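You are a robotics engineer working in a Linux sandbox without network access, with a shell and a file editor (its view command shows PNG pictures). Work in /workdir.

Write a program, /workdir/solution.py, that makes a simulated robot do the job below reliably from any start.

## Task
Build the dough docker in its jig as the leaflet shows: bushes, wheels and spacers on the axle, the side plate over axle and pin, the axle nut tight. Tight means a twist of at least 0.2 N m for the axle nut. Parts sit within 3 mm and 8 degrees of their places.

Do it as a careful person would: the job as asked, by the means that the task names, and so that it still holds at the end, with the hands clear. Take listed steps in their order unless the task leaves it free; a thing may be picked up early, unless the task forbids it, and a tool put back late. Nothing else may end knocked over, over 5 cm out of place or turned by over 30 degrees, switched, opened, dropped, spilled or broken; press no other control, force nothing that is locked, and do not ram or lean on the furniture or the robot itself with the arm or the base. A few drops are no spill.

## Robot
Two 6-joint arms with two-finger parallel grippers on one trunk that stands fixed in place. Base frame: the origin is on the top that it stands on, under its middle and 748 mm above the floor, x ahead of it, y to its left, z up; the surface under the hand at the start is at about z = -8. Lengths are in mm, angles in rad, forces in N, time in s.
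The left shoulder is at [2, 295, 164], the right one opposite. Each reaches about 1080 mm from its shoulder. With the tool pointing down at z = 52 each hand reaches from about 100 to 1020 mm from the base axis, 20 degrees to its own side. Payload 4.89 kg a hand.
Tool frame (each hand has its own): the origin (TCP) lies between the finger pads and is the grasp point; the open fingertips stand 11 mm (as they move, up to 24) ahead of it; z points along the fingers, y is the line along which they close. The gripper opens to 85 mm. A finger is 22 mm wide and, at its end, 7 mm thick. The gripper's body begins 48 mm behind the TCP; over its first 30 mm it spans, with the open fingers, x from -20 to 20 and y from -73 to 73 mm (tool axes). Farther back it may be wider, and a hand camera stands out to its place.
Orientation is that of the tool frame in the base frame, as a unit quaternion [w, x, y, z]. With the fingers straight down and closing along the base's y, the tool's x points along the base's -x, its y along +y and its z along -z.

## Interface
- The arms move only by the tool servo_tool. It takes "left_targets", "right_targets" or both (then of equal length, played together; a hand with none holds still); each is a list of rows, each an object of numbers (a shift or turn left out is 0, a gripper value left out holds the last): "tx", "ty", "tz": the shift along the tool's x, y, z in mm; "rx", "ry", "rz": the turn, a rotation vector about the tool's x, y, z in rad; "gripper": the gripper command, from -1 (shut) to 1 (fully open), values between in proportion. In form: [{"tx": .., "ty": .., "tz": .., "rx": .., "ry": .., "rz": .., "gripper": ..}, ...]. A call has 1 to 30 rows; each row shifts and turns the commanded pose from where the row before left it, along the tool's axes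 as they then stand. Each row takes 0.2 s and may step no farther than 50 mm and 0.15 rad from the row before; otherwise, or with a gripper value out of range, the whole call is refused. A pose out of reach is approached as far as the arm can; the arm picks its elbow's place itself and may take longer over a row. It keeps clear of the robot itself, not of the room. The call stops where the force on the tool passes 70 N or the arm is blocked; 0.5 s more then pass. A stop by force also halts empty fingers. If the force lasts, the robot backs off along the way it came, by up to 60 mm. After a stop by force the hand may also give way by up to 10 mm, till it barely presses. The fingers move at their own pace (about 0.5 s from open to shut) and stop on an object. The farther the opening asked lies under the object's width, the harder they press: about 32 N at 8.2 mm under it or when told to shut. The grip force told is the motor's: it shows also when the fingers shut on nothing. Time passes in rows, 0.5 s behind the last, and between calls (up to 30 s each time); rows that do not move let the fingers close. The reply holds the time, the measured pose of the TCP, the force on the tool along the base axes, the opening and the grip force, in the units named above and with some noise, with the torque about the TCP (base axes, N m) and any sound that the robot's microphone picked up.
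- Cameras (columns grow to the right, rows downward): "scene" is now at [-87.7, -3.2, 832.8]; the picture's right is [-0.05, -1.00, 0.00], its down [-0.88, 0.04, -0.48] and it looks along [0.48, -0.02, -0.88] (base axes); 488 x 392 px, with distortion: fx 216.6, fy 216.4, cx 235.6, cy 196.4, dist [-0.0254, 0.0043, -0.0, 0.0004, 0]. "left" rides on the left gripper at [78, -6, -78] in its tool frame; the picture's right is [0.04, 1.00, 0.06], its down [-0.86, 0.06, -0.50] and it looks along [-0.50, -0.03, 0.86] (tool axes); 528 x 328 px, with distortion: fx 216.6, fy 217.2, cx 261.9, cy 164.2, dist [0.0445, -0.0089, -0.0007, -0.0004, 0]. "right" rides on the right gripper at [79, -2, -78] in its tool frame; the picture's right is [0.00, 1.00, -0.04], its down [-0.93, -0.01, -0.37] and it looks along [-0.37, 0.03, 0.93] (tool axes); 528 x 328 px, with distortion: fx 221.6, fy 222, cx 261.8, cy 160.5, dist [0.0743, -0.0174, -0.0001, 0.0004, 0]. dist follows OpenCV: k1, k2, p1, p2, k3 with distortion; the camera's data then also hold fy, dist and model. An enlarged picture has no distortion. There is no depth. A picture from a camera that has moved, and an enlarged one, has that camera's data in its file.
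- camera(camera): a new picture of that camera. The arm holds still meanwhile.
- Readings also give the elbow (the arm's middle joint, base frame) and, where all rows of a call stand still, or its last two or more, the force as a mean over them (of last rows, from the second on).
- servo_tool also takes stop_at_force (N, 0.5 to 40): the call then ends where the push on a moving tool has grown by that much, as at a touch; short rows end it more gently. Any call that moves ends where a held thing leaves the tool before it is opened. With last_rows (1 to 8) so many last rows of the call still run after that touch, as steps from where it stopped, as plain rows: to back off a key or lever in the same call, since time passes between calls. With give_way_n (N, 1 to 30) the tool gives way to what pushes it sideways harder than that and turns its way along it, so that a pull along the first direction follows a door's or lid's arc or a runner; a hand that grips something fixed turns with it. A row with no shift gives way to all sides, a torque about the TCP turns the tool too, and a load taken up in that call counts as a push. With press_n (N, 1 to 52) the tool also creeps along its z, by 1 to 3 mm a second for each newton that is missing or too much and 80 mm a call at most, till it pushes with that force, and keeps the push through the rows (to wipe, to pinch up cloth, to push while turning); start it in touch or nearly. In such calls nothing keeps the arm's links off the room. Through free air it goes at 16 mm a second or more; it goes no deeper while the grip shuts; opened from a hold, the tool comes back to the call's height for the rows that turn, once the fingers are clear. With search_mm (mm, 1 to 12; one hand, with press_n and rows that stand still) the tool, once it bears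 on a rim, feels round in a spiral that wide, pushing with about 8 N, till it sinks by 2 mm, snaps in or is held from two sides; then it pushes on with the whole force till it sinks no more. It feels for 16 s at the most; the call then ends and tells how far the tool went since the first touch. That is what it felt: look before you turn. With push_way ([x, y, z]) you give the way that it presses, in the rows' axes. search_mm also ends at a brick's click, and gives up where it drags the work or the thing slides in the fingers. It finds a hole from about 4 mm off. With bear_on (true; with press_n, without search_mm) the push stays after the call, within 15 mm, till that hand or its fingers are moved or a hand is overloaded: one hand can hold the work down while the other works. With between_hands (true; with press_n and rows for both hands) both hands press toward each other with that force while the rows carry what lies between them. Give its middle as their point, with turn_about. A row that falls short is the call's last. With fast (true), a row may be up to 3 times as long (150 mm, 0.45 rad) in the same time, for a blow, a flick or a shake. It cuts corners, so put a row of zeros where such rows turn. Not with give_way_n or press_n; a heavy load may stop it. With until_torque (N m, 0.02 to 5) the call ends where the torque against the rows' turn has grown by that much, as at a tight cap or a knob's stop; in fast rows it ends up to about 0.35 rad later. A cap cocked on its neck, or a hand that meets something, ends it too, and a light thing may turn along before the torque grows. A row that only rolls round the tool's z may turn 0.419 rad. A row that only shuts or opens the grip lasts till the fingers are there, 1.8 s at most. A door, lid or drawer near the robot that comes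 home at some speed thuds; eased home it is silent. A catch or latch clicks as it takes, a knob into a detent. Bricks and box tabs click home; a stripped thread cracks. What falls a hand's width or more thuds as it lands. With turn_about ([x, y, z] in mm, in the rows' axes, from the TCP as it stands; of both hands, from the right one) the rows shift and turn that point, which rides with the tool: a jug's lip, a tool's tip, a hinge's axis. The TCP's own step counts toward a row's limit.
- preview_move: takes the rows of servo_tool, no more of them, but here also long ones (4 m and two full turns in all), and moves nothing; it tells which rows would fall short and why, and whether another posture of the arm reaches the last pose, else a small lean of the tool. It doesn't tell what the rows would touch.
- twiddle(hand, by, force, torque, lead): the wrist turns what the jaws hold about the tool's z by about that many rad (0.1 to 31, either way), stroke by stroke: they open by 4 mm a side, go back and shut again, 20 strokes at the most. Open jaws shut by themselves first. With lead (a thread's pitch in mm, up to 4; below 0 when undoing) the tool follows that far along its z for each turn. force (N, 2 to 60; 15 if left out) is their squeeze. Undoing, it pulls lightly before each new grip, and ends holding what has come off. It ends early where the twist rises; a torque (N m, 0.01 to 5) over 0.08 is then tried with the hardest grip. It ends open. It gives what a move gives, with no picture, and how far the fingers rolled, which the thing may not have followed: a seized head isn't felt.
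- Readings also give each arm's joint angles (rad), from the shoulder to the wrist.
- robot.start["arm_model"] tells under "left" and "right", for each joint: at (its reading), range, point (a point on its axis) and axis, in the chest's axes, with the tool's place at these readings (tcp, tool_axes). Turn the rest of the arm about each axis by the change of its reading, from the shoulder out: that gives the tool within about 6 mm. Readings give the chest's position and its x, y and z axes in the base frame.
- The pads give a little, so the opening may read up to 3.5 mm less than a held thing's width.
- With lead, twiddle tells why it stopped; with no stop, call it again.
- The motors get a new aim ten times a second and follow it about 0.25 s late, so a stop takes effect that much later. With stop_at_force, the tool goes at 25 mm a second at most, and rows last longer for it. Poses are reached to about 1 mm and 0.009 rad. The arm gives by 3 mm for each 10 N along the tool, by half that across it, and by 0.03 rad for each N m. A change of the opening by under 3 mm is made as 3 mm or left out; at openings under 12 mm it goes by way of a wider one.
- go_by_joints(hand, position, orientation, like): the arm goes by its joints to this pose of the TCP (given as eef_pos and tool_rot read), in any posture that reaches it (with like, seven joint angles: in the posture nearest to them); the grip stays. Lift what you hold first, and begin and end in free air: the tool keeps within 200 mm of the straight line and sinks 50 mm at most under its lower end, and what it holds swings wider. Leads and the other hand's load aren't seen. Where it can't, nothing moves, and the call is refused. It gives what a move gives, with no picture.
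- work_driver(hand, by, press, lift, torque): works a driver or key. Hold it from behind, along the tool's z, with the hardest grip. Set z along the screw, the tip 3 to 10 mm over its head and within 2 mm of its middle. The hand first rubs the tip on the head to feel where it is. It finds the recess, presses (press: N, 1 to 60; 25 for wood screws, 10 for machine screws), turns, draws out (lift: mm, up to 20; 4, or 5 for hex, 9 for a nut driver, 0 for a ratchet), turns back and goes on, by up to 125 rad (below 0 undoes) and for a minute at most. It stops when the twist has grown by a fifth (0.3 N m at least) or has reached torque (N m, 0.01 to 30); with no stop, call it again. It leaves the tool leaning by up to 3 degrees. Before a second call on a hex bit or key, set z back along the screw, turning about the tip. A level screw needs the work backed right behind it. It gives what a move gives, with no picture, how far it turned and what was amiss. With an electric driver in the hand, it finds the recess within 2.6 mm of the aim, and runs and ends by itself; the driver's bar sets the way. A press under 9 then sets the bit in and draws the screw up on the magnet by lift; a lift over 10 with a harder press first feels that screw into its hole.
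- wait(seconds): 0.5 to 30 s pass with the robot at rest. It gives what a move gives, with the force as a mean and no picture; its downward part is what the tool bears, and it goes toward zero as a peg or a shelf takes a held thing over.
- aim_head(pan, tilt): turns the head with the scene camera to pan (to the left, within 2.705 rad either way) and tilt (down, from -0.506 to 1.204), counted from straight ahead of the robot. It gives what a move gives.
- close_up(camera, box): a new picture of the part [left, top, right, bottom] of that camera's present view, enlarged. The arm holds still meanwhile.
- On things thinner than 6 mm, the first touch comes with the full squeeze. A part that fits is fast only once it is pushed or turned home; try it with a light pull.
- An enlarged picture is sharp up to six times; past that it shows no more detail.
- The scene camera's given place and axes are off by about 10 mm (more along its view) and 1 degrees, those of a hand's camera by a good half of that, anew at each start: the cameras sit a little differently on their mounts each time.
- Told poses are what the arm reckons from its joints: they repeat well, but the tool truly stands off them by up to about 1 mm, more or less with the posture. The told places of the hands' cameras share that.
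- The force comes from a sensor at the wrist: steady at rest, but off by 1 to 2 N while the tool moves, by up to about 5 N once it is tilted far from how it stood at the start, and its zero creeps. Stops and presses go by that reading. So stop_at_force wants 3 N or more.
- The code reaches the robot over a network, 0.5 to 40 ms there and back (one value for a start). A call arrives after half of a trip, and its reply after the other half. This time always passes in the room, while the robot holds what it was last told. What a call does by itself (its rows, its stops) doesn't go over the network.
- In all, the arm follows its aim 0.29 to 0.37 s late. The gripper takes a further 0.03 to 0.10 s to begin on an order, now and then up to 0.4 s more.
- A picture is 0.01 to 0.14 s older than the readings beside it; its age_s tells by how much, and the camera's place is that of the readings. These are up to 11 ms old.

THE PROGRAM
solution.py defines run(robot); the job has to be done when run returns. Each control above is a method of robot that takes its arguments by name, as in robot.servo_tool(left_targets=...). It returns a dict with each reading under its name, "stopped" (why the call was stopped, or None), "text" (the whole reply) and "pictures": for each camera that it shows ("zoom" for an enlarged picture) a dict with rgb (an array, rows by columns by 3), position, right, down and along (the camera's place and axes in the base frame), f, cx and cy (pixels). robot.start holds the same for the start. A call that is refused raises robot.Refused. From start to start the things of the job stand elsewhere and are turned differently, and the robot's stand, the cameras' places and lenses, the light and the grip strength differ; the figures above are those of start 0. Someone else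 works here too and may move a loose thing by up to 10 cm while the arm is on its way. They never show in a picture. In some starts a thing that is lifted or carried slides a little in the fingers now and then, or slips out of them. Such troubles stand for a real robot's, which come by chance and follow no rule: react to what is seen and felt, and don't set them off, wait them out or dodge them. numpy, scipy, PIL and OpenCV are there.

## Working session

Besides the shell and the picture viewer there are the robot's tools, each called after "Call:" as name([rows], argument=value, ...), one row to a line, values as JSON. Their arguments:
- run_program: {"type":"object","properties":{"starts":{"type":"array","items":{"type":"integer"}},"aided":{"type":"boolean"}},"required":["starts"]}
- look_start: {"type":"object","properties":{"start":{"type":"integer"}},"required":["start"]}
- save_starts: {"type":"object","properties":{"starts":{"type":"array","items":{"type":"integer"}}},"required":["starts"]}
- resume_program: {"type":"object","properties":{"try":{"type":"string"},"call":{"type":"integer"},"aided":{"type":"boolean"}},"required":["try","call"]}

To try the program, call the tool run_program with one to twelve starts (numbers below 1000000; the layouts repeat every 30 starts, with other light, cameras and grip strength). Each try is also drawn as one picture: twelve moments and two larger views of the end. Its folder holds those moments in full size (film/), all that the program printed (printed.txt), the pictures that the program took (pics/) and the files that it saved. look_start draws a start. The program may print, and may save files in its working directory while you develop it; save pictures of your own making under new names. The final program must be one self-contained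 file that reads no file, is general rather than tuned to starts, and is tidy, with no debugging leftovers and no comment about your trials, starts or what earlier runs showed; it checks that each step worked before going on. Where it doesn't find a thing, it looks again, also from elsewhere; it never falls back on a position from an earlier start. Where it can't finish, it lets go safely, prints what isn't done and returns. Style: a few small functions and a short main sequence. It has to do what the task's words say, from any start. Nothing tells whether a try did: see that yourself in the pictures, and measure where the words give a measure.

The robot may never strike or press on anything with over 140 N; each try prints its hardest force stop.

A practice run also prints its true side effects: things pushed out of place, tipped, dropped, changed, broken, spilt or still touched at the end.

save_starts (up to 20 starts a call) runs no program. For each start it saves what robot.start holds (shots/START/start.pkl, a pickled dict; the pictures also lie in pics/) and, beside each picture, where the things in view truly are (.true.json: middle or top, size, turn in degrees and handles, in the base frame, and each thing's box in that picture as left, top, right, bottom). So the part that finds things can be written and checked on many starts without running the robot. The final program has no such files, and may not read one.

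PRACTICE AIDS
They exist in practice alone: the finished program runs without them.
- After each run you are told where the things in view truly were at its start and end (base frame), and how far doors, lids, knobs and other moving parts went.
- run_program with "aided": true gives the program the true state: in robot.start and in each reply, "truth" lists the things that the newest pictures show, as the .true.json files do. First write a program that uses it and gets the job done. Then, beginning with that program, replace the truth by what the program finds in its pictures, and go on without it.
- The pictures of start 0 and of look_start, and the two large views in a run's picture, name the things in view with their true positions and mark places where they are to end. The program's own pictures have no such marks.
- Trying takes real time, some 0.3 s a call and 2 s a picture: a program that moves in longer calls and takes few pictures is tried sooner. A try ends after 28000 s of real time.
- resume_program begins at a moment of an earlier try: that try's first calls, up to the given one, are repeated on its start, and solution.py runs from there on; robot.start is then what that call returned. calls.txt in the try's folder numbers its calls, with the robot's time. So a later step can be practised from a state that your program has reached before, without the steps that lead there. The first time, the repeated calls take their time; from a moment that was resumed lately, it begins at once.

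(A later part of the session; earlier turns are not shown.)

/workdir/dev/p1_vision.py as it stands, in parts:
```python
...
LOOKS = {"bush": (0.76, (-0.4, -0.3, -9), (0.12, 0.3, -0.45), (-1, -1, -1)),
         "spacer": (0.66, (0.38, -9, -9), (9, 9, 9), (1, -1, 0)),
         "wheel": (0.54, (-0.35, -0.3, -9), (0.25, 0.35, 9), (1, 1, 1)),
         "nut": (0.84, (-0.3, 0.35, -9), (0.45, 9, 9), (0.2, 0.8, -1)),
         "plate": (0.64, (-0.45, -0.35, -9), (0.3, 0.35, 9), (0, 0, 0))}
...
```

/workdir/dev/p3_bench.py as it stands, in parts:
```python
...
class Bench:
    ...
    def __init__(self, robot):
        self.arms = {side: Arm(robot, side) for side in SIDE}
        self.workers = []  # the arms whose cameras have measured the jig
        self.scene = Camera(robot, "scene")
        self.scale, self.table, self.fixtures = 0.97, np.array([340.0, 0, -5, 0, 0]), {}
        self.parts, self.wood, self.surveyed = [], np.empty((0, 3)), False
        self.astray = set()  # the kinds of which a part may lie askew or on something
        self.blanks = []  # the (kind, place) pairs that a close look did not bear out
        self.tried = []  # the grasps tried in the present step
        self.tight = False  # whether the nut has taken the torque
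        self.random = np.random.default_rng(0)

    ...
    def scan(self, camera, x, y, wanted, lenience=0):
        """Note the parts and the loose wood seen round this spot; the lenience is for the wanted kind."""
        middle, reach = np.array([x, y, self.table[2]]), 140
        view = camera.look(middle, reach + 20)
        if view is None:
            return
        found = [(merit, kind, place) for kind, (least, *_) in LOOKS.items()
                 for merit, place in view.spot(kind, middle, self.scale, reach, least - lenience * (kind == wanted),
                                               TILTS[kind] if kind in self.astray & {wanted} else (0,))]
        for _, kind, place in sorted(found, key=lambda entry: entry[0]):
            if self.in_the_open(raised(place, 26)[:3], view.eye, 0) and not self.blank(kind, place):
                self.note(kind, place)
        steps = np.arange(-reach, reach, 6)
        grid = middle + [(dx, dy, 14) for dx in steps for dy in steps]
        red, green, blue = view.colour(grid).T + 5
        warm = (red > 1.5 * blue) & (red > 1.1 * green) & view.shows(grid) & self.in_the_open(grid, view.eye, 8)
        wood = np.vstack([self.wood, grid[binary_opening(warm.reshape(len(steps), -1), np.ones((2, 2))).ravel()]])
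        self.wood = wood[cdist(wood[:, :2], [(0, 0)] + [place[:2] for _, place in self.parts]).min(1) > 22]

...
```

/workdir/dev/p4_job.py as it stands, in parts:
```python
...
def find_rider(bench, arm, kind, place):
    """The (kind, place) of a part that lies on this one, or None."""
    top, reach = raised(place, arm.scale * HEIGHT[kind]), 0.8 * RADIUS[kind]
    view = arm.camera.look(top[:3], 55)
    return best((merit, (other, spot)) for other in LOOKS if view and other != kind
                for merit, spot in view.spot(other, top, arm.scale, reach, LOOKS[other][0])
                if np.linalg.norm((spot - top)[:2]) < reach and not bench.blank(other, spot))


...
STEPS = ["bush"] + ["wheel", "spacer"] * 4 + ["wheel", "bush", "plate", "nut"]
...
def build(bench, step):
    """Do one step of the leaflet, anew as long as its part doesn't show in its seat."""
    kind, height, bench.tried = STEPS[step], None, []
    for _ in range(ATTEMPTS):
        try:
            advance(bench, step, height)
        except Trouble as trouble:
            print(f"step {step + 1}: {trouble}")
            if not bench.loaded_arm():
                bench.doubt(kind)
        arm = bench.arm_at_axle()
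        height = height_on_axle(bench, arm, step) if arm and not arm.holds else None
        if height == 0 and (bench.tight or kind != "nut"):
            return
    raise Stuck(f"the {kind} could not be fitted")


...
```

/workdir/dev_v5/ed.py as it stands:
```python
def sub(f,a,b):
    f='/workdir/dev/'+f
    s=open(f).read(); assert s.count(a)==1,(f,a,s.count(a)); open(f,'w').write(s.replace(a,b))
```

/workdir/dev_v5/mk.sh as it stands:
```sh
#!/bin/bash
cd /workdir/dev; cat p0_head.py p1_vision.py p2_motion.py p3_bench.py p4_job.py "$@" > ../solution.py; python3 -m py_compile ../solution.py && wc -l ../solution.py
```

Call:
run_program(starts=[15012,23180,26333,27444,28555,29666,30777,31888,32999])

```text
start 15012: the program ran to its end; ended at 1315 s after 743 calls; force stops 0; side effects: none; picture: runs/035_start15012/film.png
truly, at the start (base frame, mm): pin wheel middle [239.0, 368.0, 1.0], turned 12.0 degrees; spacer ring middle [497.0, -57.0, -1.0], turned 32.0 degrees; pin wheel middle [228.0, -71.0, 1.0], turned 32.0 degrees; pin wheel middle [337.0, 345.0, 1.0], turned -172.0 degrees; spacer ring middle [163.0, 42.0, -1.0], turned 102.0 degrees; pin wheel middle [62.0, 259.0, 1.0], turned -57.0 degrees; spacer ring middle [319.0, -96.0, -1.0], turned 52.0 degrees; pin wheel middle [277.0, 24.0, 1.0], turned -120.0 degrees; end bush middle [406.0, 89.0, -1.0], turned 150.0 degrees; side plate middle [412.0, -102.0, -4.0], turned -107.0 degrees; axle nut middle [135.0, -181.0, 1.0], turned -73.0 degrees; leaflet middle [514.0, 353.0, 125.0], turned -78.0 degrees; wooden rest middle [421.0, 10.0, 2.0], turned -82.0 degrees; docker frame middle [290.0, 162.0, 79.0], turned -75.0 degrees
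truly, at the end (base frame, mm): end bush middle [212.0, 141.0, 129.0], turned 99.0 degrees; pin wheel middle [212.0, 141.0, 118.0], turned 7.0 degrees; spacer ring middle [211.0, 141.0, 40.0], turned 53.0 degrees; pin wheel middle [211.0, 141.0, 51.0], turned 21.0 degrees; pin wheel middle [212.0, 141.0, 29.0], turned -180.0 degrees; pin wheel middle [212.0, 140.0, 96.0], turned -13.0 degrees; spacer ring middle [212.0, 141.0, 85.0], turned -40.0 degrees; pin wheel middle [212.0, 141.0, 74.0], turned -106.0 degrees; end bush middle [212.0, 141.0, 18.0], turned 79.0 degrees; side plate middle [235.0, 147.0, 138.0], turned -165.0 degrees; axle nut middle [212.0, 141.0, 147.0], turned 175.0 degrees; leaflet middle [514.0, 353.0, 125.0], turned -78.0 degrees
step 3: the spacer slipped out of the fingers
step 7: the spacer has slid in the fingers
step 12: the fingers missed the plate
real 2100 s, 743 calls, 254 pics

start 23180: the program ran to its end; ended at 1472 s after 785 calls; force stops 0; side effects: none; picture: runs/035_start23180/film.png
truly, at the start (base frame, mm): pin wheel middle [312.0, 407.0, 1.0], turned 107.0 degrees; spacer ring middle [177.0, 121.0, -1.0], turned -99.0 degrees; pin wheel middle [129.0, 80.0, 1.0], turned 34.0 degrees; spacer ring middle [373.0, -71.0, -1.0], turned 94.0 degrees; pin wheel middle [292.0, 119.0, 1.0], turned 131.0 degrees; spacer ring middle [496.0, -289.0, -1.0], turned 124.0 degrees; pin wheel middle [432.0, 154.0, 1.0], turned 137.0 degrees; spacer ring middle [244.0, -282.0, -1.0], turned 124.0 degrees; pin wheel middle [638.0, -200.0, 1.0], turned 35.0 degrees; end bush middle [306.0, -258.0, -1.0], turned 1.0 degrees; side plate middle [274.0, 245.0, 7.0], turned 96.0 degrees; axle nut middle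 [271.0, -126.0, 2.0], turned -13.0 degrees; docker frame middle [365.0, 13.0, 84.0], turned -80.0 degrees; leaflet middle [629.0, 90.0, 129.0], turned -84.0 degrees; wooden rest middle [464.0, -185.0, 1.0], turned -49.0 degrees
truly, at the end (base frame, mm): end bush middle [282.0, -2.0, 136.0], turned -169.0 degrees; pin wheel middle [282.0, -2.0, 125.0], turned 144.0 degrees; pin wheel middle [282.0, -2.0, 78.0], turned 37.0 degrees; spacer ring middle [282.0, -2.0, 90.0], turned 33.0 degrees; pin wheel middle [281.0, -2.0, 55.0], turned 162.0 degrees; spacer ring middle [282.0, -1.0, 43.0], turned 124.0 degrees; pin wheel middle [282.0, -2.0, 31.0], turned 145.0 degrees; pin wheel middle [282.0, -2.0, 101.0], turned 55.0 degrees; end bush middle [282.0, -2.0, 20.0], turned 8.0 degrees; side plate middle [306.0, 3.0, 145.0], turned -171.0 degrees; axle nut middle [282.0, -2.0, 155.0], turned -89.0 degrees
step 8: the fingers missed the wheel
step 10: the wheel slipped out of the fingers
real 2517 s, 785 calls, 355 pics

start 26333: the program ran to its end; ended at 2863 s after 1295 calls; force stops 0; side effects: none; picture: runs/035_start26333/film.png
truly, at the start (base frame, mm): pin wheel middle [376.0, 257.0, 2.0], turned -8.0 degrees; spacer ring middle [468.0, -147.0, 0.0], turned 49.0 degrees; pin wheel middle [125.0, 25.0, 2.0], turned -158.0 degrees; spacer ring middle [349.0, -188.0, 0.0], turned 54.0 degrees; pin wheel middle [271.0, -76.0, 2.0], turned 89.0 degrees; spacer ring middle [362.0, -282.0, 0.0], turned 157.0 degrees; pin wheel middle [168.0, -273.0, 2.0], turned -137.0 degrees; spacer ring middle [295.0, 131.0, 0.0], turned -2.0 degrees; pin wheel middle [216.0, 324.0, 2.0], turned -38.0 degrees; end bush middle [434.0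, -233.0, 0.0], turned -58.0 degrees; side plate middle [140.0, 5.0, 8.0], turned -94.0 degrees; axle nut middle [407.0, 167.0, 2.0], turned -109.0 degrees; leaflet middle [615.0, 21.0, 138.0], turned -88.0 degrees; docker frame middle [358.0, 32.0, 85.0], turned -89.0 degrees; wooden rest middle [389.0, -80.0, 1.0], turned -108.0 degrees
truly, at the end (base frame, mm): pin wheel middle [274.0, 31.0, 32.0], turned -6.0 degrees; spacer ring middle [273.0, 31.0, 67.0], turned 43.0 degrees; pin wheel middle [273.0, 31.0, 126.0], turned -116.0 degrees; spacer ring middle [273.0, 31.0, 114.0], turned 74.0 degrees; pin wheel middle [273.0, 31.0, 55.0], turned 47.0 degrees; spacer ring middle [273.0, 31.0, 44.0], turned 155.0 degrees; pin wheel middle [274.0, 31.0, 102.0], turned -133.0 degrees; pin wheel middle [273.0, 31.0, 79.0], turned -45.0 degrees; end bush middle [273.0, 31.0, 137.0], turned -53.0 degrees; side plate middle [299.0, 31.0, 146.0], turned -178.0 degrees; axle nut middle [273.0, 31.0, 156.0], turned -62.0 degrees
step 5: the spacer slipped out of the fingers
step 7: the spacer slipped out of the fingers
step 8: the wheel is not where it was seen
step 10: the wheel is not where it was seen
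step 13: the spacer is not where it was seen
real 4820 s, 1295 calls, 748 pics

start 27444: the program ran to its end; ended at 822 s after 454 calls; force stops 0; side effects: none; picture: runs/035_start27444/film.png
truly, at the start (base frame, mm): end bush middle [441.0, -157.0, -3.0], turned -38.0 degrees; pin wheel middle [102.0, -93.0, -1.0], turned -122.0 degrees; spacer ring middle [238.0, -64.0, -3.0], turned 45.0 degrees; pin wheel middle [183.0, 35.0, -1.0], turned -104.0 degrees; spacer ring middle [117.0, -231.0, -3.0], turned -169.0 degrees; pin wheel middle [300.0, 392.0, -1.0], turned -71.0 degrees; spacer ring middle [347.0, -59.0, -3.0], turned 93.0 degrees; pin wheel middle [222.0, 147.0, -1.0], turned -133.0 degrees; spacer ring middle [273.0, -319.0, -3.0], turned -90.0 degrees; pin wheel middle [321.0, 262.0, -1.0], turned 137.0 degrees; end bush middle [354.0, -213.0, -3.0], turned -13.0 degrees; side plate middle [198.0, -122.0, -5.0], turned 169.0 degrees; axle nut middle [189.0, -217.0, 0.0], turned 2.0 degrees; leaflet middle [616.0, 57.0, 123.0], turned -104.0 degrees; docker frame middle [332.0, 27.0, 83.0], turned -102.0 degrees
truly, at the end (base frame, mm): end bush middle [248.0, 45.0, 136.0], turned -87.0 degrees; pin wheel middle [248.0, 44.0, 77.0], turned -165.0 degrees; pin wheel middle [248.0, 45.0, 124.0], turned -130.0 degrees; pin wheel middle [248.0, 45.0, 101.0], turned -76.0 degrees; spacer ring middle [248.0, 45.0, 89.0], turned -12.0 degrees; pin wheel middle [248.0, 45.0, 53.0], turned -178.0 degrees; spacer ring middle [248.0, 44.0, 65.0], turned -156.0 degrees; pin wheel middle [248.0, 44.0, 30.0], turned 118.0 degrees; end bush middle [248.0, 44.0, 18.0], turned -16.0 degrees; side plate middle [273.0,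 39.0, 145.0], turned 168.0 degrees; axle nut middle [248.0, 45.0, 155.0], turned 160.0 degrees
real 1389 s, 454 calls, 103 pics

start 28555: the program ran to its end; ended at 835 s after 459 calls; force stops 0; side effects: none; picture: runs/035_start28555/film.png
truly, at the start (base frame, mm): pin wheel middle [-2.0, 88.0, -1.0], turned 89.0 degrees; spacer ring middle [248.0, -90.0, -3.0], turned 150.0 degrees; pin wheel middle [223.0, 93.0, -1.0], turned 18.0 degrees; spacer ring middle [79.0, -78.0, -3.0], turned -133.0 degrees; pin wheel middle [297.0, 177.0, -1.0], turned -62.0 degrees; spacer ring middle [54.0, -186.0, -3.0], turned -84.0 degrees; pin wheel middle [117.0, 108.0, -1.0], turned -5.0 degrees; spacer ring middle [497.0, -31.0, -3.0], turned -80.0 degrees; pin wheel middle [397.0, 106.0, -1.0], turned -153.0 degrees; end bush middle [341.0, -354.0, -3.0], turned -64.0 degrees; side plate middle [116.0, -115.0, -5.0], turned 179.0 degrees; axle nut middle [297.0, -161.0, 0.0], turned -111.0 degrees; leaflet middle [616.0, 60.0, 136.0], turned -79.0 degrees; wooden rest middle [451.0, -115.0, -1.0], turned -62.0 degrees; docker frame middle [327.0, -3.0, 78.0], turned -81.0 degrees
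truly, at the end (base frame, mm): end bush middle [248.0, -16.0, 127.0], turned 130.0 degrees; pin wheel middle [247.0, -16.0, 116.0], turned 145.0 degrees; pin wheel middle [248.0, -16.0, 72.0], turned 37.0 degrees; pin wheel middle [248.0, -15.0, 28.0], turned -73.0 degrees; pin wheel middle [248.0, -16.0, 50.0], turned 19.0 degrees; spacer ring middle [248.0, -16.0, 61.0], turned -92.0 degrees; pin wheel middle [247.0, -16.0, 94.0], turned -90.0 degrees; side plate middle [271.0, -12.0, 136.0], turned -170.0 degrees; axle nut middle [248.0, -16.0, 145.0], turned -47.0 degrees
real 1330 s, 459 calls, 103 pics

start 29666: the program ran to its end; ended at 839 s after 456 calls; force stops 0; side effects: none; picture: runs/035_start29666/film.png
truly, at the start (base frame, mm): pin wheel middle [198.0, 253.0, 1.0], turned -69.0 degrees; spacer ring middle [256.0, -207.0, -1.0], turned 110.0 degrees; pin wheel middle [156.0, 129.0, 1.0], turned 103.0 degrees; spacer ring middle [385.0, -239.0, -1.0], turned -52.0 degrees; pin wheel middle [410.0, 234.0, 1.0], turned 22.0 degrees; spacer ring middle [305.0, 264.0, -1.0], turned -120.0 degrees; pin wheel middle [432.0, 341.0, 1.0], turned 38.0 degrees; spacer ring middle [169.0, 44.0, -1.0], turned 76.0 degrees; pin wheel middle [431.0, 137.0, 1.0], turned -60.0 degrees; side plate middle [313.0, -102.0, -3.0], turned 128.0 degrees; axle nut middle [347.0, -101.0, 1.0], turned 40.0 degrees; wooden rest middle [466.0, -87.0, 1.0], turned -79.0 degrees; leaflet middle [662.0, 55.0, 135.0], turned -86.0 degrees; docker frame middle [370.0, 57.0, 79.0], turned -89.0 degrees
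truly, at the end (base frame, mm): end bush middle [289.0, 55.0, 128.0], turned 26.0 degrees; pin wheel middle [289.0, 55.0, 117.0], turned -80.0 degrees; pin wheel middle [289.0, 55.0, 73.0], turned 101.0 degrees; pin wheel middle [289.0, 54.0, 51.0], turned 47.0 degrees; spacer ring middle [289.0, 55.0, 40.0], turned -113.0 degrees; pin wheel middle [289.0, 55.0, 29.0], turned 31.0 degrees; spacer ring middle [289.0, 55.0, 106.0], turned 77.0 degrees; pin wheel middle [290.0, 55.0, 95.0], turned 46.0 degrees; side plate middle [313.0, 55.0, 137.0], turned -178.0 degrees; axle nut middle [289.0, 55.0, 146.0], turned 124.0 degrees
real 1352 s, 456 calls, 104 pics

start 30777: the program ran to its end; ended at 1496 s after 755 calls; force stops 0; side effects: none; picture: runs/035_start30777/film.png
truly, at the start (base frame, mm): 
truly, at the end (base frame, mm): end bush middle [199.0, -93.0, 125.0], turned -39.0 degrees; pin wheel middle [199.0, -93.0, 25.0], turned 158.0 degrees; pin wheel middle [199.0, -93.0, 114.0], turned 48.0 degrees; pin wheel middle [199.0, -93.0, 91.0], turned 103.0 degrees; side plate middle [222.0, -98.0, 134.0], turned 166.0 degrees; axle nut middle [199.0, -93.0, 143.0], turned -22.0 degrees; leaflet middle [558.0, -160.0, 123.0], turned -105.0 degrees
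step 8: the wheel slipped out of the fingers
step 12: the fingers missed the plate
step 13: the nut slipped out of the fingers
real 2821 s, 755 calls, 289 pics

start 31888: the program ran to its end; ended at 1084 s after 599 calls; force stops 0; side effects: none; picture: runs/035_start31888/film.png
truly, at the start (base frame, mm): end bush middle [339.0, -127.0, 1.0], turned 22.0 degrees; pin wheel middle [342.0, 197.0, 3.0], turned -109.0 degrees; spacer ring middle [187.0, -96.0, 1.0], turned -46.0 degrees; pin wheel middle [488.0, -339.0, 3.0], turned -101.0 degrees; spacer ring middle [395.0, -294.0, 1.0], turned 154.0 degrees; pin wheel middle [340.0, 88.0, 3.0], turned 169.0 degrees; spacer ring middle [205.0, 167.0, 1.0], turned 129.0 degrees; pin wheel middle [485.0, 40.0, 3.0], turned 96.0 degrees; pin wheel middle [258.0, 82.0, 3.0], turned 31.0 degrees; side plate middle [193.0, -174.0, -1.0], turned 29.0 degrees; axle nut middle [535.0, -33.0, 3.0], turned -111.0 degrees; leaflet middle [676.0, -42.0, 133.0], turned -83.0 degrees; docker frame middle [374.0, -57.0, 81.0], turned -84.0 degrees; wooden rest middle [413.0, -170.0, 4.0], turned -64.0 degrees
truly, at the end (base frame, mm): pin wheel middle [294.0, -65.0, 53.0], turned -93.0 degrees; pin wheel middle [294.0, -65.0, 31.0], turned -107.0 degrees; pin wheel middle [294.0, -65.0, 97.0], turned -164.0 degrees; pin wheel middle [294.0, -65.0, 120.0], turned -147.0 degrees; pin wheel middle [294.0, -66.0, 75.0], turned 34.0 degrees; end bush middle [294.0, -65.0, 131.0], turned -50.0 degrees; side plate middle [317.0, -63.0, 139.0], turned 6.0 degrees; axle nut middle [294.0, -65.0, 149.0], turned -75.0 degrees
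step 11: the bush is not where it was seen
step 11: the bush is not where it was seen
real 1845 s, 599 calls, 231 pics

start 32999: the program ran to its end; ended at 926 s after 530 calls; force stops 0; side effects: none; picture: runs/035_start32999/film.png
truly, at the start (base frame, mm): pin wheel middle [382.0, -304.0, -3.0], turned -113.0 degrees; spacer ring middle [250.0, -331.0, -5.0], turned 144.0 degrees; pin wheel middle [332.0, -72.0, -3.0], turned 60.0 degrees; spacer ring middle [281.0, -185.0, -5.0], turned -9.0 degrees; spacer ring middle [197.0, -29.0, -5.0], turned -117.0 degrees; pin wheel middle [374.0, 155.0, -3.0], turned -49.0 degrees; spacer ring middle [412.0, -191.0, -5.0], turned 154.0 degrees; pin wheel middle [132.0, 165.0, -3.0], turned -80.0 degrees; side plate middle [547.0, -203.0, -7.0], turned 88.0 degrees; axle nut middle [298.0, 111.0, -2.0], turned -73.0 degrees; wooden rest middle [470.0, -98.0, -2.0], turned -84.0 degrees; leaflet middle [650.0, 98.0, 128.0], turned -81.0 degrees; docker frame middle [367.0, 35.0, 79.0], turned -80.0 degrees
truly, at the end (base frame, mm): pin wheel middle [284.0, 20.0, 27.0], turned -105.0 degrees; pin wheel middle [284.0, 21.0, 73.0], turned 2.0 degrees; pin wheel middle [284.0, 21.0, 119.0], turned -110.0 degrees; pin wheel middle [284.0, 21.0, 50.0], turned -17.0 degrees; pin wheel middle [284.0, 21.0, 96.0], turned -53.0 degrees; end bush middle [284.0, 21.0, 131.0], turned -60.0 degrees; side plate middle [309.0, 25.0, 140.0], turned 10.0 degrees; axle nut middle [284.0, 21.0, 149.0], turned -75.0 degrees
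real 1465 s, 530 calls, 151 pics
```

```bash
cd /workdir/runs/035_start26333; grep -E '^(SURVEY|> build|! |> approach_cover|< approach_cover|< locate|< height)' log.txt | cut -c1-260 | head -120
```

```text
> build (0)
SURVEY bush 10 ((bush,[319.8 -359.7 -5.6 0.00 0.00]),(bush,[434.0 -232.9 -5.6 0.00 0.00]),(plate,[143.9 5.9 -5.6 1.49 0.00]),(wheel,[271.6 -75.2 -5.6 0.30 0.00]),(spacer,[349.1 -187.7 -5.6 0.00 0.00]),(spacer,[362.3 -281.6 -5.6 0.00 0.00]),(spacer,[295.4 130.1
< locate [320.0 -360.4 -5.6 0.00 0.00] cpu 0.5
< height_on_axle 0 cpu 0.1
> build (1)
< locate [375.6 257.0 -4.6 0.49 0.00] cpu 0.8
< height_on_axle 0 cpu 0.1
> build (2)
< locate [362.2 -282.2 -5.6 0.00 0.00] cpu 0.6
< height_on_axle 0 cpu 0.1
> build (3)
< locate [271.4 -75.8 -5.6 0.29 0.00] cpu 0.8
< height_on_axle 0 cpu 0.1
> build (4)
< locate [348.9 -188.5 -5.6 0.00 0.00] cpu 0.5
!  line_up Trouble('the spacer slipped out of the fingers')
SURVEY spacer 6 ((spacer,[340.4 -161.3 -5.6 0.00 0.00]),(spacer,[295.4 130.1 -5.6 0.00 0.00]),(spacer,[467.3 -147.1 -5.6 0.00 0.00]),(plate,[143.9 5.8 -5.6 1.49 0.00]),(nut,[406.9 166.5 -5.6 0.00 0.00]),(bush,[434.0 -232.9 -5.6 0.00 0.00])) wood 852 cpu 35
< locate [467.8 -147.5 -5.6 0.00 0.00] cpu 3.3
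< height_on_axle 0 cpu 0.1
> build (5)
SURVEY wheel 5 ((plate,[143.9 5.9 -5.6 1.49 0.00]),(spacer,[340.4 -161.3 -5.6 0.00 0.00]),(spacer,[295.4 130.1 -5.6 0.00 0.00]),(nut,[406.9 166.5 -5.6 0.00 0.00]),(bush,[433.7 -232.9 -5.6 0.00 0.00])) wood 1294 cpu 21
SURVEY wheel 6 ((wheel,[216.3 321.8 -5.6 0.58 0.00]),(plate,[143.9 5.9 -5.6 1.49 0.00]),(spacer,[340.4 -161.3 -5.6 0.00 0.00]),(spacer,[295.5 130.1 -5.6 0.00 0.00]),(nut,[406.9 166.5 -5.6 0.00 0.00]),(bush,[433.9 -232.9 -5.6 0.00 0.00])) wood 892 cpu 41
< locate [216.4 322.6 -4.6 0.59 0.00] cpu 5.3
< locate [318.4 300.7 -4.6 0.59 0.00] cpu 4.7
< height_on_axle 0 cpu 0.1
> build (6)
< locate [340.3 -162.1 -5.6 0.00 0.00] cpu 3.3
!  line_up Trouble('the spacer slipped out of the fingers')
SURVEY spacer 5 ((spacer,[337.7 -162.0 -5.6 0.00 0.00]),(spacer,[295.5 130.1 -5.6 0.00 0.00]),(plate,[143.8 5.8 -5.6 1.49 0.00]),(nut,[406.9 166.5 -5.6 0.00 0.00]),(bush,[434.0 -232.9 -5.6 0.00 0.00])) wood 852 cpu 35
< locate [295.3 130.7 -4.6 0.00 0.00] cpu 3.3
< height_on_axle 0 cpu 0.1
> build (7)
SURVEY wheel 4 ((plate,[143.9 5.9 -5.6 1.49 0.00]),(spacer,[337.7 -162.0 -5.6 0.00 0.00]),(nut,[406.9 166.5 -5.6 0.00 0.00]),(bush,[434.2 -235.7 -5.6 0.00 0.00])) wood 1303 cpu 69
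SURVEY wheel 5 ((wheel,[125.7 25.9 -5.6 0.39 0.00]),(plate,[143.9 5.8 -5.6 1.49 0.00]),(spacer,[337.7 -161.9 -5.6 0.00 0.00]),(nut,[406.9 166.5 -5.6 0.00 0.00]),(bush,[434.0 -232.9 -5.6 0.00 0.00])) wood 898 cpu 40
< locate None cpu 4.5
!  approach Trouble('the wheel is not where it was seen')
SURVEY wheel 4 ((plate,[143.9 5.8 -5.6 1.49 0.00]),(spacer,[337.7 -162.0 -5.6 0.00 0.00]),(nut,[406.9 166.5 -5.6 0.00 0.00]),(bush,[434.4 -233.1 -5.6 0.00 0.00])) wood 1287 cpu 66
SURVEY wheel 4 ((plate,[143.9 5.9 -5.6 1.49 0.00]),(nut,[408.1 167.0 -5.6 0.00 0.00]),(spacer,[337.9 -161.7 -5.6 0.00 0.00]),(bush,[434.0 -232.6 -5.6 0.00 0.00])) wood 1019 cpu 63
SURVEY wheel 5 ((wheel,[168.7 -271.3 -5.6 0.12 0.00]),(plate,[143.9 5.8 -5.6 1.49 0.00]),(spacer,[337.8 -162.0 -5.6 0.00 0.00]),(nut,[407.0 166.6 -5.6 0.00 0.00]),(bush,[434.2 -232.9 -5.6 0.00 0.00])) wood 1045 cpu 39
< locate [168.1 -272.8 -5.6 0.13 0.00] cpu 4.8
< locate [289.9 -239.6 -5.6 0.12 0.00] cpu 4.4
< height_on_axle 0 cpu 0.1
> build (8)
< locate [337.6 -162.8 -5.6 0.00 0.00] cpu 3.3
< height_on_axle 0 cpu 0.1
> build (9)
SURVEY wheel 3 ((plate,[143.8 5.9 -5.6 1.49 0.00]),(nut,[406.9 166.5 -5.6 0.00 0.00]),(bush,[434.3 -235.9 -5.6 0.00 0.00])) wood 1291 cpu 74
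SURVEY wheel 3 ((plate,[143.8 5.8 -5.6 1.49 0.00]),(nut,[408.1 167.0 -5.6 0.00 0.00]),(bush,[434.0 -232.5 -5.6 0.00 0.00])) wood 1023 cpu 71
SURVEY wheel 3 ((plate,[143.9 5.8 -5.6 1.49 0.00]),(nut,[407.4 166.4 -5.6 0.00 0.00]),(bush,[433.6 -233.0 -5.6 0.00 0.00])) wood 1651 cpu 89
SURVEY wheel 3 ((plate,[143.8 5.8 -5.6 1.49 0.00]),(bush,[434.1 -232.8 -5.6 0.00 0.00]),(nut,[407.5 167.2 -5.6 0.00 0.00])) wood 1189 cpu 87
SURVEY wheel 3 ((plate,[143.9 5.8 -5.6 1.49 0.00]),(nut,[407.4 166.9 -5.6 0.00 0.00]),(bush,[434.2 -234.2 -5.6 0.00 0.00])) wood 1102 cpu 85
SURVEY wheel 3 ((plate,[143.9 5.9 -5.6 1.49 0.00]),(nut,[407.0 166.6 -5.6 0.00 0.00]),(bush,[433.0 -233.2 -5.6 0.00 0.00])) wood 1030 cpu 83
SURVEY wheel 3 ((plate,[143.9 5.9 -5.6 1.49 0.00]),(nut,[408.2 167.4 -5.6 0.00 0.00]),(bush,[434.6 -232.6 -5.6 0.00 0.00])) wood 1704 cpu 79
> approach_cover ()
!  locate Trouble('the left hand finds no clear way')
!  approach Trouble('the left hand finds no clear way')
< locate [406.7 167.4 -4.6 0.00 0.00] cpu 3.9
< locate [434.1 -233.3 -5.6 0.00 0.00] cpu 2.9
< approach_cover None cpu 21.5
SURVEY wheel 4 ((wheel,[125.8 25.9 -5.6 0.39 0.00]),(plate,[143.8 5.9 -5.6 1.49 0.00]),(nut,[406.9 166.5 -5.6 0.00 0.00]),(bush,[434.0 -232.9 -5.6 0.00 0.00])) wood 842 cpu 43
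< locate None cpu 4.5
!  approach Trouble('the wheel is not where it was seen')
SURVEY wheel 3 ((plate,[143.9 5.8 -5.6 1.49 0.00]),(nut,[406.9 166.5 -5.6 0.00 0.00]),(bush,[434.0 -232.9 -5.6 0.00 0.00])) wood 1306 cpu 65
SURVEY wheel 3 ((plate,[143.9 5.8 -5.6 1.49 0.00]),(nut,[408.0 167.1 -5.6 0.00 0.00]),(bush,[433.9 -232.4 -5.6 0.00 0.00])) wood 1019 cpu 61
SURVEY wheel 3 ((plate,[143.8 5.9 -5.6 1.49 0.00]),(nut,[407.3 166.5 -5.6 0.00 0.00]),(bush,[433.6 -232.7 -5.6 0.00 0.00])) wood 1629 cpu 78
SURVEY wheel 3 ((plate,[143.9 5.8 -5.6 1.49 0.00]),(nut,[407.6 167.2 -5.6 0.00 0.00]),(bush,[433.8 -233.8 -5.6 0.00 0.00])) wood 1201 cpu 79
SURVEY wheel 3 ((plate,[143.8 5.8 -5.6 1.49 0.00]),(nut,[407.2 166.8 -5.6 0.00 0.00]),(bush,[434.6 -233.9 -5.6 0.00 0.00])) wood 1107 cpu 79
SURVEY wheel 3 ((plate,[143.9 5.8 -5.6 1.49 0.00]),(nut,[407.0 166.7 -5.6 0.00 0.00]),(bush,[433.0 -233.5 -5.6 0.00 0.00])) wood 1029 cpu 82
SURVEY wheel 3 ((plate,[143.9 5.9 -5.6 1.49 0.00]),(nut,[408.4 167.4 -5.6 0.00 0.00]),(bush,[434.4 -232.7 -5.6 0.00 0.00])) wood 1706 cpu 73
> approach_cover ()
< locate [139.5 4.5 -4.6 4.66 0.22] cpu 7.4
< locate [140.5 6.4 -5.6 4.63 0.22] cpu 7.6
< approach_cover (right,plate,[140.5 6.4 -5.6 4.63 0.22],[139.4 -13.5 19.5 1.49 0.00],25.6,39.6,False,0.2,0.0) cpu 16.4
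SURVEY wheel 5 ((wheel,[125.7 25.7 -5.6 0.48 0.00]),(plate,[200.0 -120.0 -5.6 4.64 0.00]),(plate,[200.8 -101.8 -5.6 1.49 0.00]),(nut,[406.8 166.5 -5.6 0.00 0.00]),(bush,[434.0 -232.9 -5.6 0.00 0.00])) wood 847 cpu 39
< locate [124.5 25.6 -4.6 0.48 0.00] cpu 4.5
< height_on_axle 0 cpu 0.1
> build (10)
< locate [434.3 -233.4 -5.6 0.00 0.00] cpu 2.4
< height_on_axle 0 cpu 0.1
> build (11)
< locate [200.4 -102.7 -5.6 1.49 0.00] cpu 7.3
< locate [200.4 -102.6 -5.6 1.49 0.00] cpu 6.5
< height_on_axle 0 cpu 0.2
> build (12)
< locate [406.7 167.5 -4.6 0.00 0.00] cpu 3.3
< locate None cpu 2.7
!  approach Trouble('the spacer is not where it was seen')
SURVEY nut 1 ((nut,[406.9 166.5 -5.6 0.00 0.00])) wood 856 cpu 34
< locate [407.3 167.6 -4.6 0.00 0.00] cpu 4.3
< height_on_axle 0 cpu 0.1
```

View /workdir/runs/035_start26333/film.png

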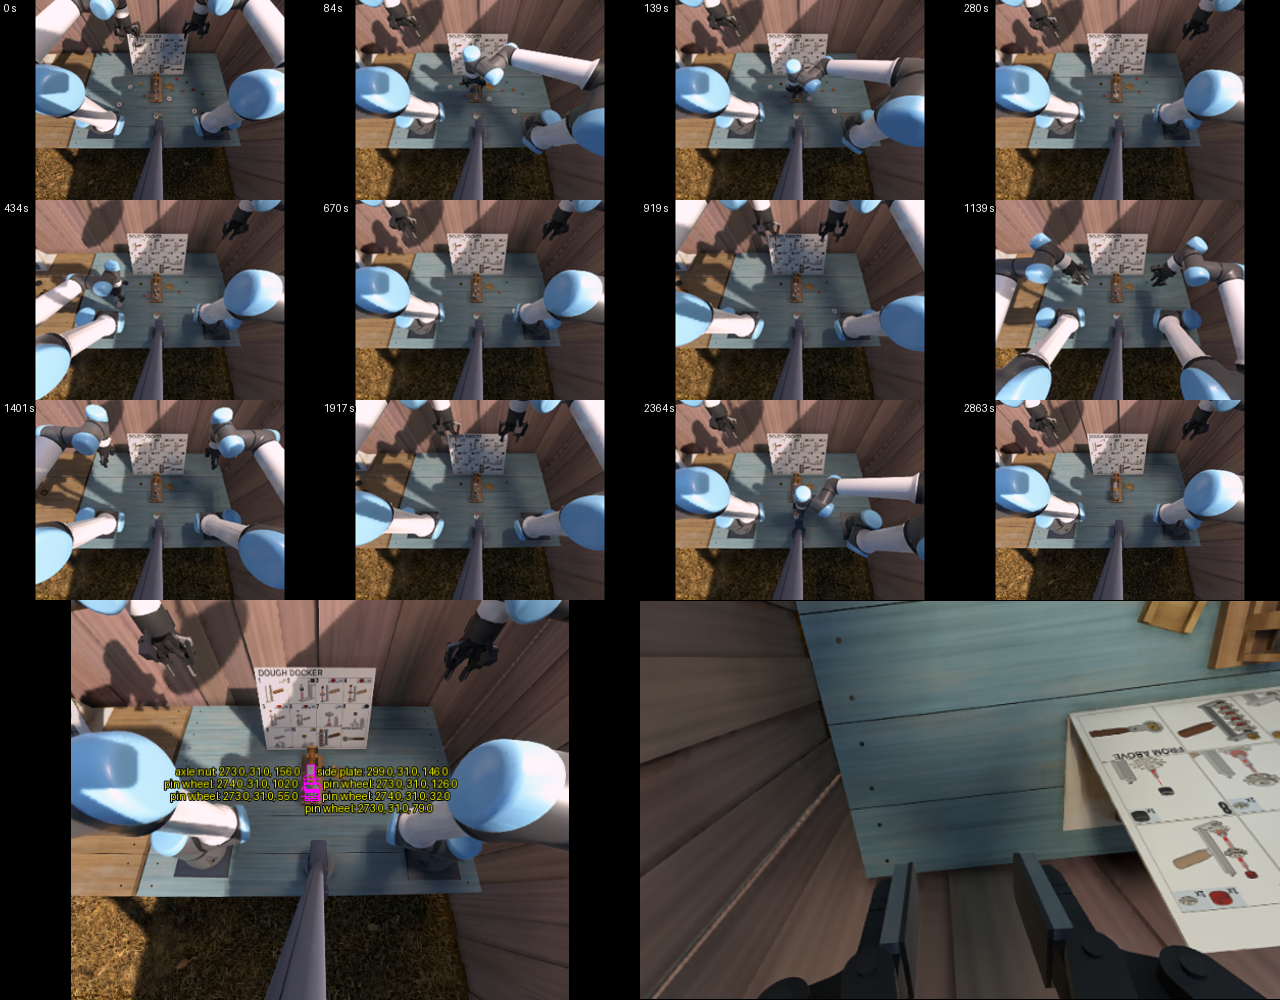

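```bash
cd /workdir; cp -r dev dev_v6; cd dev; cat ed.py; python3 - <<'E'
from ed import sub
sub('p3_bench.py','''        self.astray = set()  #''','''        self.kinds = list(LOOKS)  # the kinds of which a part is still to be fitted
        self.astray = set()  #''')
sub('p3_bench.py','''        found = [(merit, kind, place) for kind, (least, *_) in LOOKS.items()
''','''        found = [(merit, kind, place) for kind, (least, *_) in LOOKS.items() if kind in self.kinds
''')
sub('p4_job.py','''for other in LOOKS if view and other != kind''','''for other in bench.kinds if view and other != kind''')
sub('p4_job.py','''    kind, height, bench.tried = STEPS[step], None, []
''','''    kind, height = STEPS[step], None
    bench.tried, bench.kinds = [], sorted(set(STEPS[step:]))
''')
E
diff -r ../dev_v6 . -x __pycache__; ./mk.sh p9_debug.py; python3 -c "
for n in (34020,35131,36242,37353,38464,39575,40686,41797,42908,44019,45130,46241): print(n,n%30,end='; ')"
```

```text
def sub(f,a,b):
    f='/workdir/dev/'+f
    s=open(f).read(); assert s.count(a)==1,(f,a,s.count(a)); open(f,'w').write(s.replace(a,b))
diff -r -x __pycache__ ../dev_v6/p3_bench.py ./p3_bench.py
23a24
>         self.kinds = list(LOOKS)  # the kinds of which a part is still to be fitted
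83c84
<         found = [(merit, kind, place) for kind, (least, *_) in LOOKS.items()
---
>         found = [(merit, kind, place) for kind, (least, *_) in LOOKS.items() if kind in self.kinds
diff -r -x __pycache__ ../dev_v6/p4_job.py ./p4_job.py
173c173
<     return best((merit, (other, spot)) for other in LOOKS if view and other != kind
---
>     return best((merit, (other, spot)) for other in bench.kinds if view and other != kind
439c439,440
<     kind, height, bench.tried = STEPS[step], None, []
---
>     kind, height = STEPS[step], None
>     bench.tried, bench.kinds = [], sorted(set(STEPS[step:]))
1294 ../solution.py
34020 0; 35131 1; 36242 2; 37353 3; 38464 4; 39575 5; 40686 6; 41797 7; 42908 8; 44019 9; 45130 10; 46241 11; 
```

```bash
cd /workdir/runs; for d in 035_start15012 035_start30777 035_start23180; do echo == $d; grep -n -B14 -A3 "fingers missed" $d/log.txt | cut -c1-220; done
```

```text
== 035_start15012
619-   578 servo r t927 1  [411.7, -102.4, 90.6] F [0.9, 0.6, -0.3] gap 38.0 0.0  
620-> locate (right,plate,[411.8 -101.9 -6.1 1.27 0.00])
621-  SIGHT 579 plate [411.8 -101.9 -6.1 1.27 0.00] -> [0.7 0.6 0.0 1.27 0.00] ev 0.91 
622-< locate [412.5 -101.3 -6.1 1.27 0.00] cpu 1.2
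623-< approach (right,plate,[412.5 -101.3 -6.1 1.27 0.00],[412.5 -101.3 19.2 1.27 0.00],24.4,38.4,True,0.0,0.0) cpu 1.7
624-> find_rider (right,plate,[412.5 -101.3 -6.1 1.27 0.00])
625-< find_rider None cpu 0.1
626-> take ((right,plate,[412.5 -101.3 -6.1 1.27 0.00],[412.5 -101.3 19.2 1.27 0.00],24.4,38.4,True,0.0,0.0))
627-   582 servo r t929 1  [412.3, -101.3, 81.5] F [1.1, 0.8, -0.3] gap 38.0 0.0  
628-   583 servo r t934 20 {'stop_at_force': 6} [413.1, -101.0, 23.1] F [0.5, 0.7, 0.1] gap 38.0 0.1  
629-   584 servo r t936 10 {'stop_at_force': 4} [412.2, -101.3, 17.2] F [0.8, 1.5, 0.6] gap 38.0 0.1 stopped in row 10 (right hand): the force on the tool changed by as much as was asked 
630-   585 servo r t937 1  [412.2, -101.0, 19.0] F [0.7, 0.8, -0.4] gap 38.0 0.1  
631-   586 servo r t938 1  [412.2, -101.0, 18.9] F [0.7, 1.0, -0.3] gap 17.9 0.0  
632-   587 servo r t939 1  [412.2, -101.0, 18.9] F [0.8, 0.7, -0.5] gap 38.0 0.1  
633:!  take Trouble('the fingers missed the plate')
634-   588 servo r t941 3  [412.6, -101.3, 88.9] F [0.7, 0.8, -0.6] gap 38.0 0.0  
635-   590 servo r t943 10  [368.6, -295.5, 399.2] F [1.7, 1.9, -0.7] gap 38.0 0.0  
636-SURVEY plate 1 ((plate,[492.8 -103.5 -6.1 1.21 0.00])) wood 232 cpu 35
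== 035_start30777
583-  SIGHT 634 plate [260.0 60.0 -10.5 0.07 0.00] -> [-0.6 -1.4 0.0 0.06 0.00] ev 0.95 
584-   636 servo l t985 2  [276.8, 116.4, 96.6] F [-0.3, 0.3, -0.9] gap 38.8 0.1  
585-  SIGHT 637 plate [260.0 60.0 -10.5 0.07 0.00] -> [-0.5 -1.3 0.0 0.07 0.00] ev 0.94 
586-< locate [259.4 58.6 -10.5 0.06 0.00] cpu 7.6
587-< approach (left,plate,[259.4 58.6 -10.5 0.06 0.00],[259.4 58.6 14.7 0.06 0.00],24.4,38.4,True,0.0,0.0) cpu 8.2
588-> find_rider (left,plate,[259.4 58.6 -10.5 0.06 0.00])
589-< find_rider None cpu 0.1
590-> take ((left,plate,[259.4 58.6 -10.5 0.06 0.00],[259.4 58.6 14.7 0.06 0.00],24.4,38.4,True,0.0,0.0))
591-   640 servo l t990 2  [259.5, 58.3, 76.5] F [-0.2, 0.9, -0.8] gap 38.8 0.0  
592-   641 servo l t995 19 {'stop_at_force': 6} [259.6, 58.1, 19.8] F [0.3, 0.4, -0.1] gap 38.4 0.1  
593-   642 servo l t997 11 {'stop_at_force': 4} [260.0, 59.0, 12.9] F [0.2, 1.0, 0.8] gap 38.8 0.3 stopped in row 10 (left hand): the force on the tool changed by as much as was asked 
594-   643 servo l t998 1  [259.8, 58.9, 14.7] F [-0.1, 0.5, 0.3] gap 38.8 0.1  
595-   644 servo l t999 1  [259.8, 58.8, 14.7] F [0.0, 0.8, 0.0] gap 18.8 0.0  
596-   645 servo l t1000 1  [259.8, 58.8, 14.6] F [0.2, 0.7, 0.1] gap 38.8 0.0  
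597:!  take Trouble('the fingers missed the plate')
598-   646 servo l t1001 3  [259.4, 59.0, 84.9] F [-0.1, 0.5, -0.8] gap 38.8 0.1  
599-   648 servo l t1005 14  [498.3, 399.3, 402.0] F [-0.2, 0.4, -0.5] gap 38.8 0.0  
600-   649 servo l t1006 1  [499.7, 399.8, 399.7] F [-0.3, 0.7, -0.4] gap 38.8 0.0  
== 035_start23180
279-   254 servo r t359 23  [635.3, -197.5, 88.2] F [0.1, -0.1, 0.2] gap 35.1 0.0  
280-   255 servo r t360 1  [635.3, -197.5, 88.1] F [0.2, -0.4, 0.3] gap 66.4 0.1  
281-> locate (right,wheel,[635.6 -197.7 -5.9 -0.01 0.00])
282-  SIGHT 256 wheel [635.6 -197.7 -5.9 -0.01 0.00] -> [2.8 -1.9 0.0 -0.01 0.00] ev 0.78 
283-< locate [638.4 -199.7 -5.9 -0.01 0.00] cpu 0.8
284-< approach (right,wheel,[638.4 -199.7 -5.9 -0.01 0.00],[638.4 -199.7 16.0 2.51 0.00],51.8,65.8,True,0.0,0.0) cpu 1.5
285-> find_rider (right,wheel,[638.4 -199.7 -5.9 -0.01 0.00])
286-< find_rider None cpu 0.3
287-> take ((right,wheel,[638.4 -199.7 -5.9 -0.01 0.00],[638.4 -199.7 16.0 2.51 0.00],51.8,65.8,True,0.0,0.0))
288-   259 servo r t362 1  [638.8, -200.4, 78.2] F [-0.5, 0.1, 0.9] gap 66.4 0.1  
289-   260 servo r t367 20 {'stop_at_force': 6} [638.7, -200.8, 20.2] F [-0.7, -0.2, 0.7] gap 66.4 0.1  
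290-   261 servo r t369 5 {'stop_at_force': 4} [638.5, -199.6, 16.4] F [-0.6, 0.3, 0.1] gap 66.4 0.1  
291-   262 servo r t370 1  [638.5, -199.6, 16.3] F [-0.4, 0.1, 0.1] gap 46.4 0.1  
292-   263 servo r t371 1  [638.5, -199.6, 16.3] F [-0.4, 0.2, 0.1] gap 66.4 0.1  
293:!  take Trouble('the fingers missed the wheel')
294-   264 servo r t372 3  [637.6, -199.9, 85.6] F [-0.4, -0.1, 0.2] gap 66.4 0.1  
295-   266 servo r t377 20  [500.1, -400.5, 400.2] F [0.2, 0.2, -0.7] gap 66.4 0.1  
296-SURVEY wheel 5 ((wheel,[312.9 409.9 -5.9 -0.02 0.00]),(wheel,[632.4 -271.1 -5.9 0.03 0.00]),(spacer,[243.4 -281.0 -5.9 0.00 0.00]),(nut,[270.5 -125.1 -5.9 0.00 0.00]),(plate,[278.8 249.6 -5.9 1.68 0.00])) wood 313 cp
```

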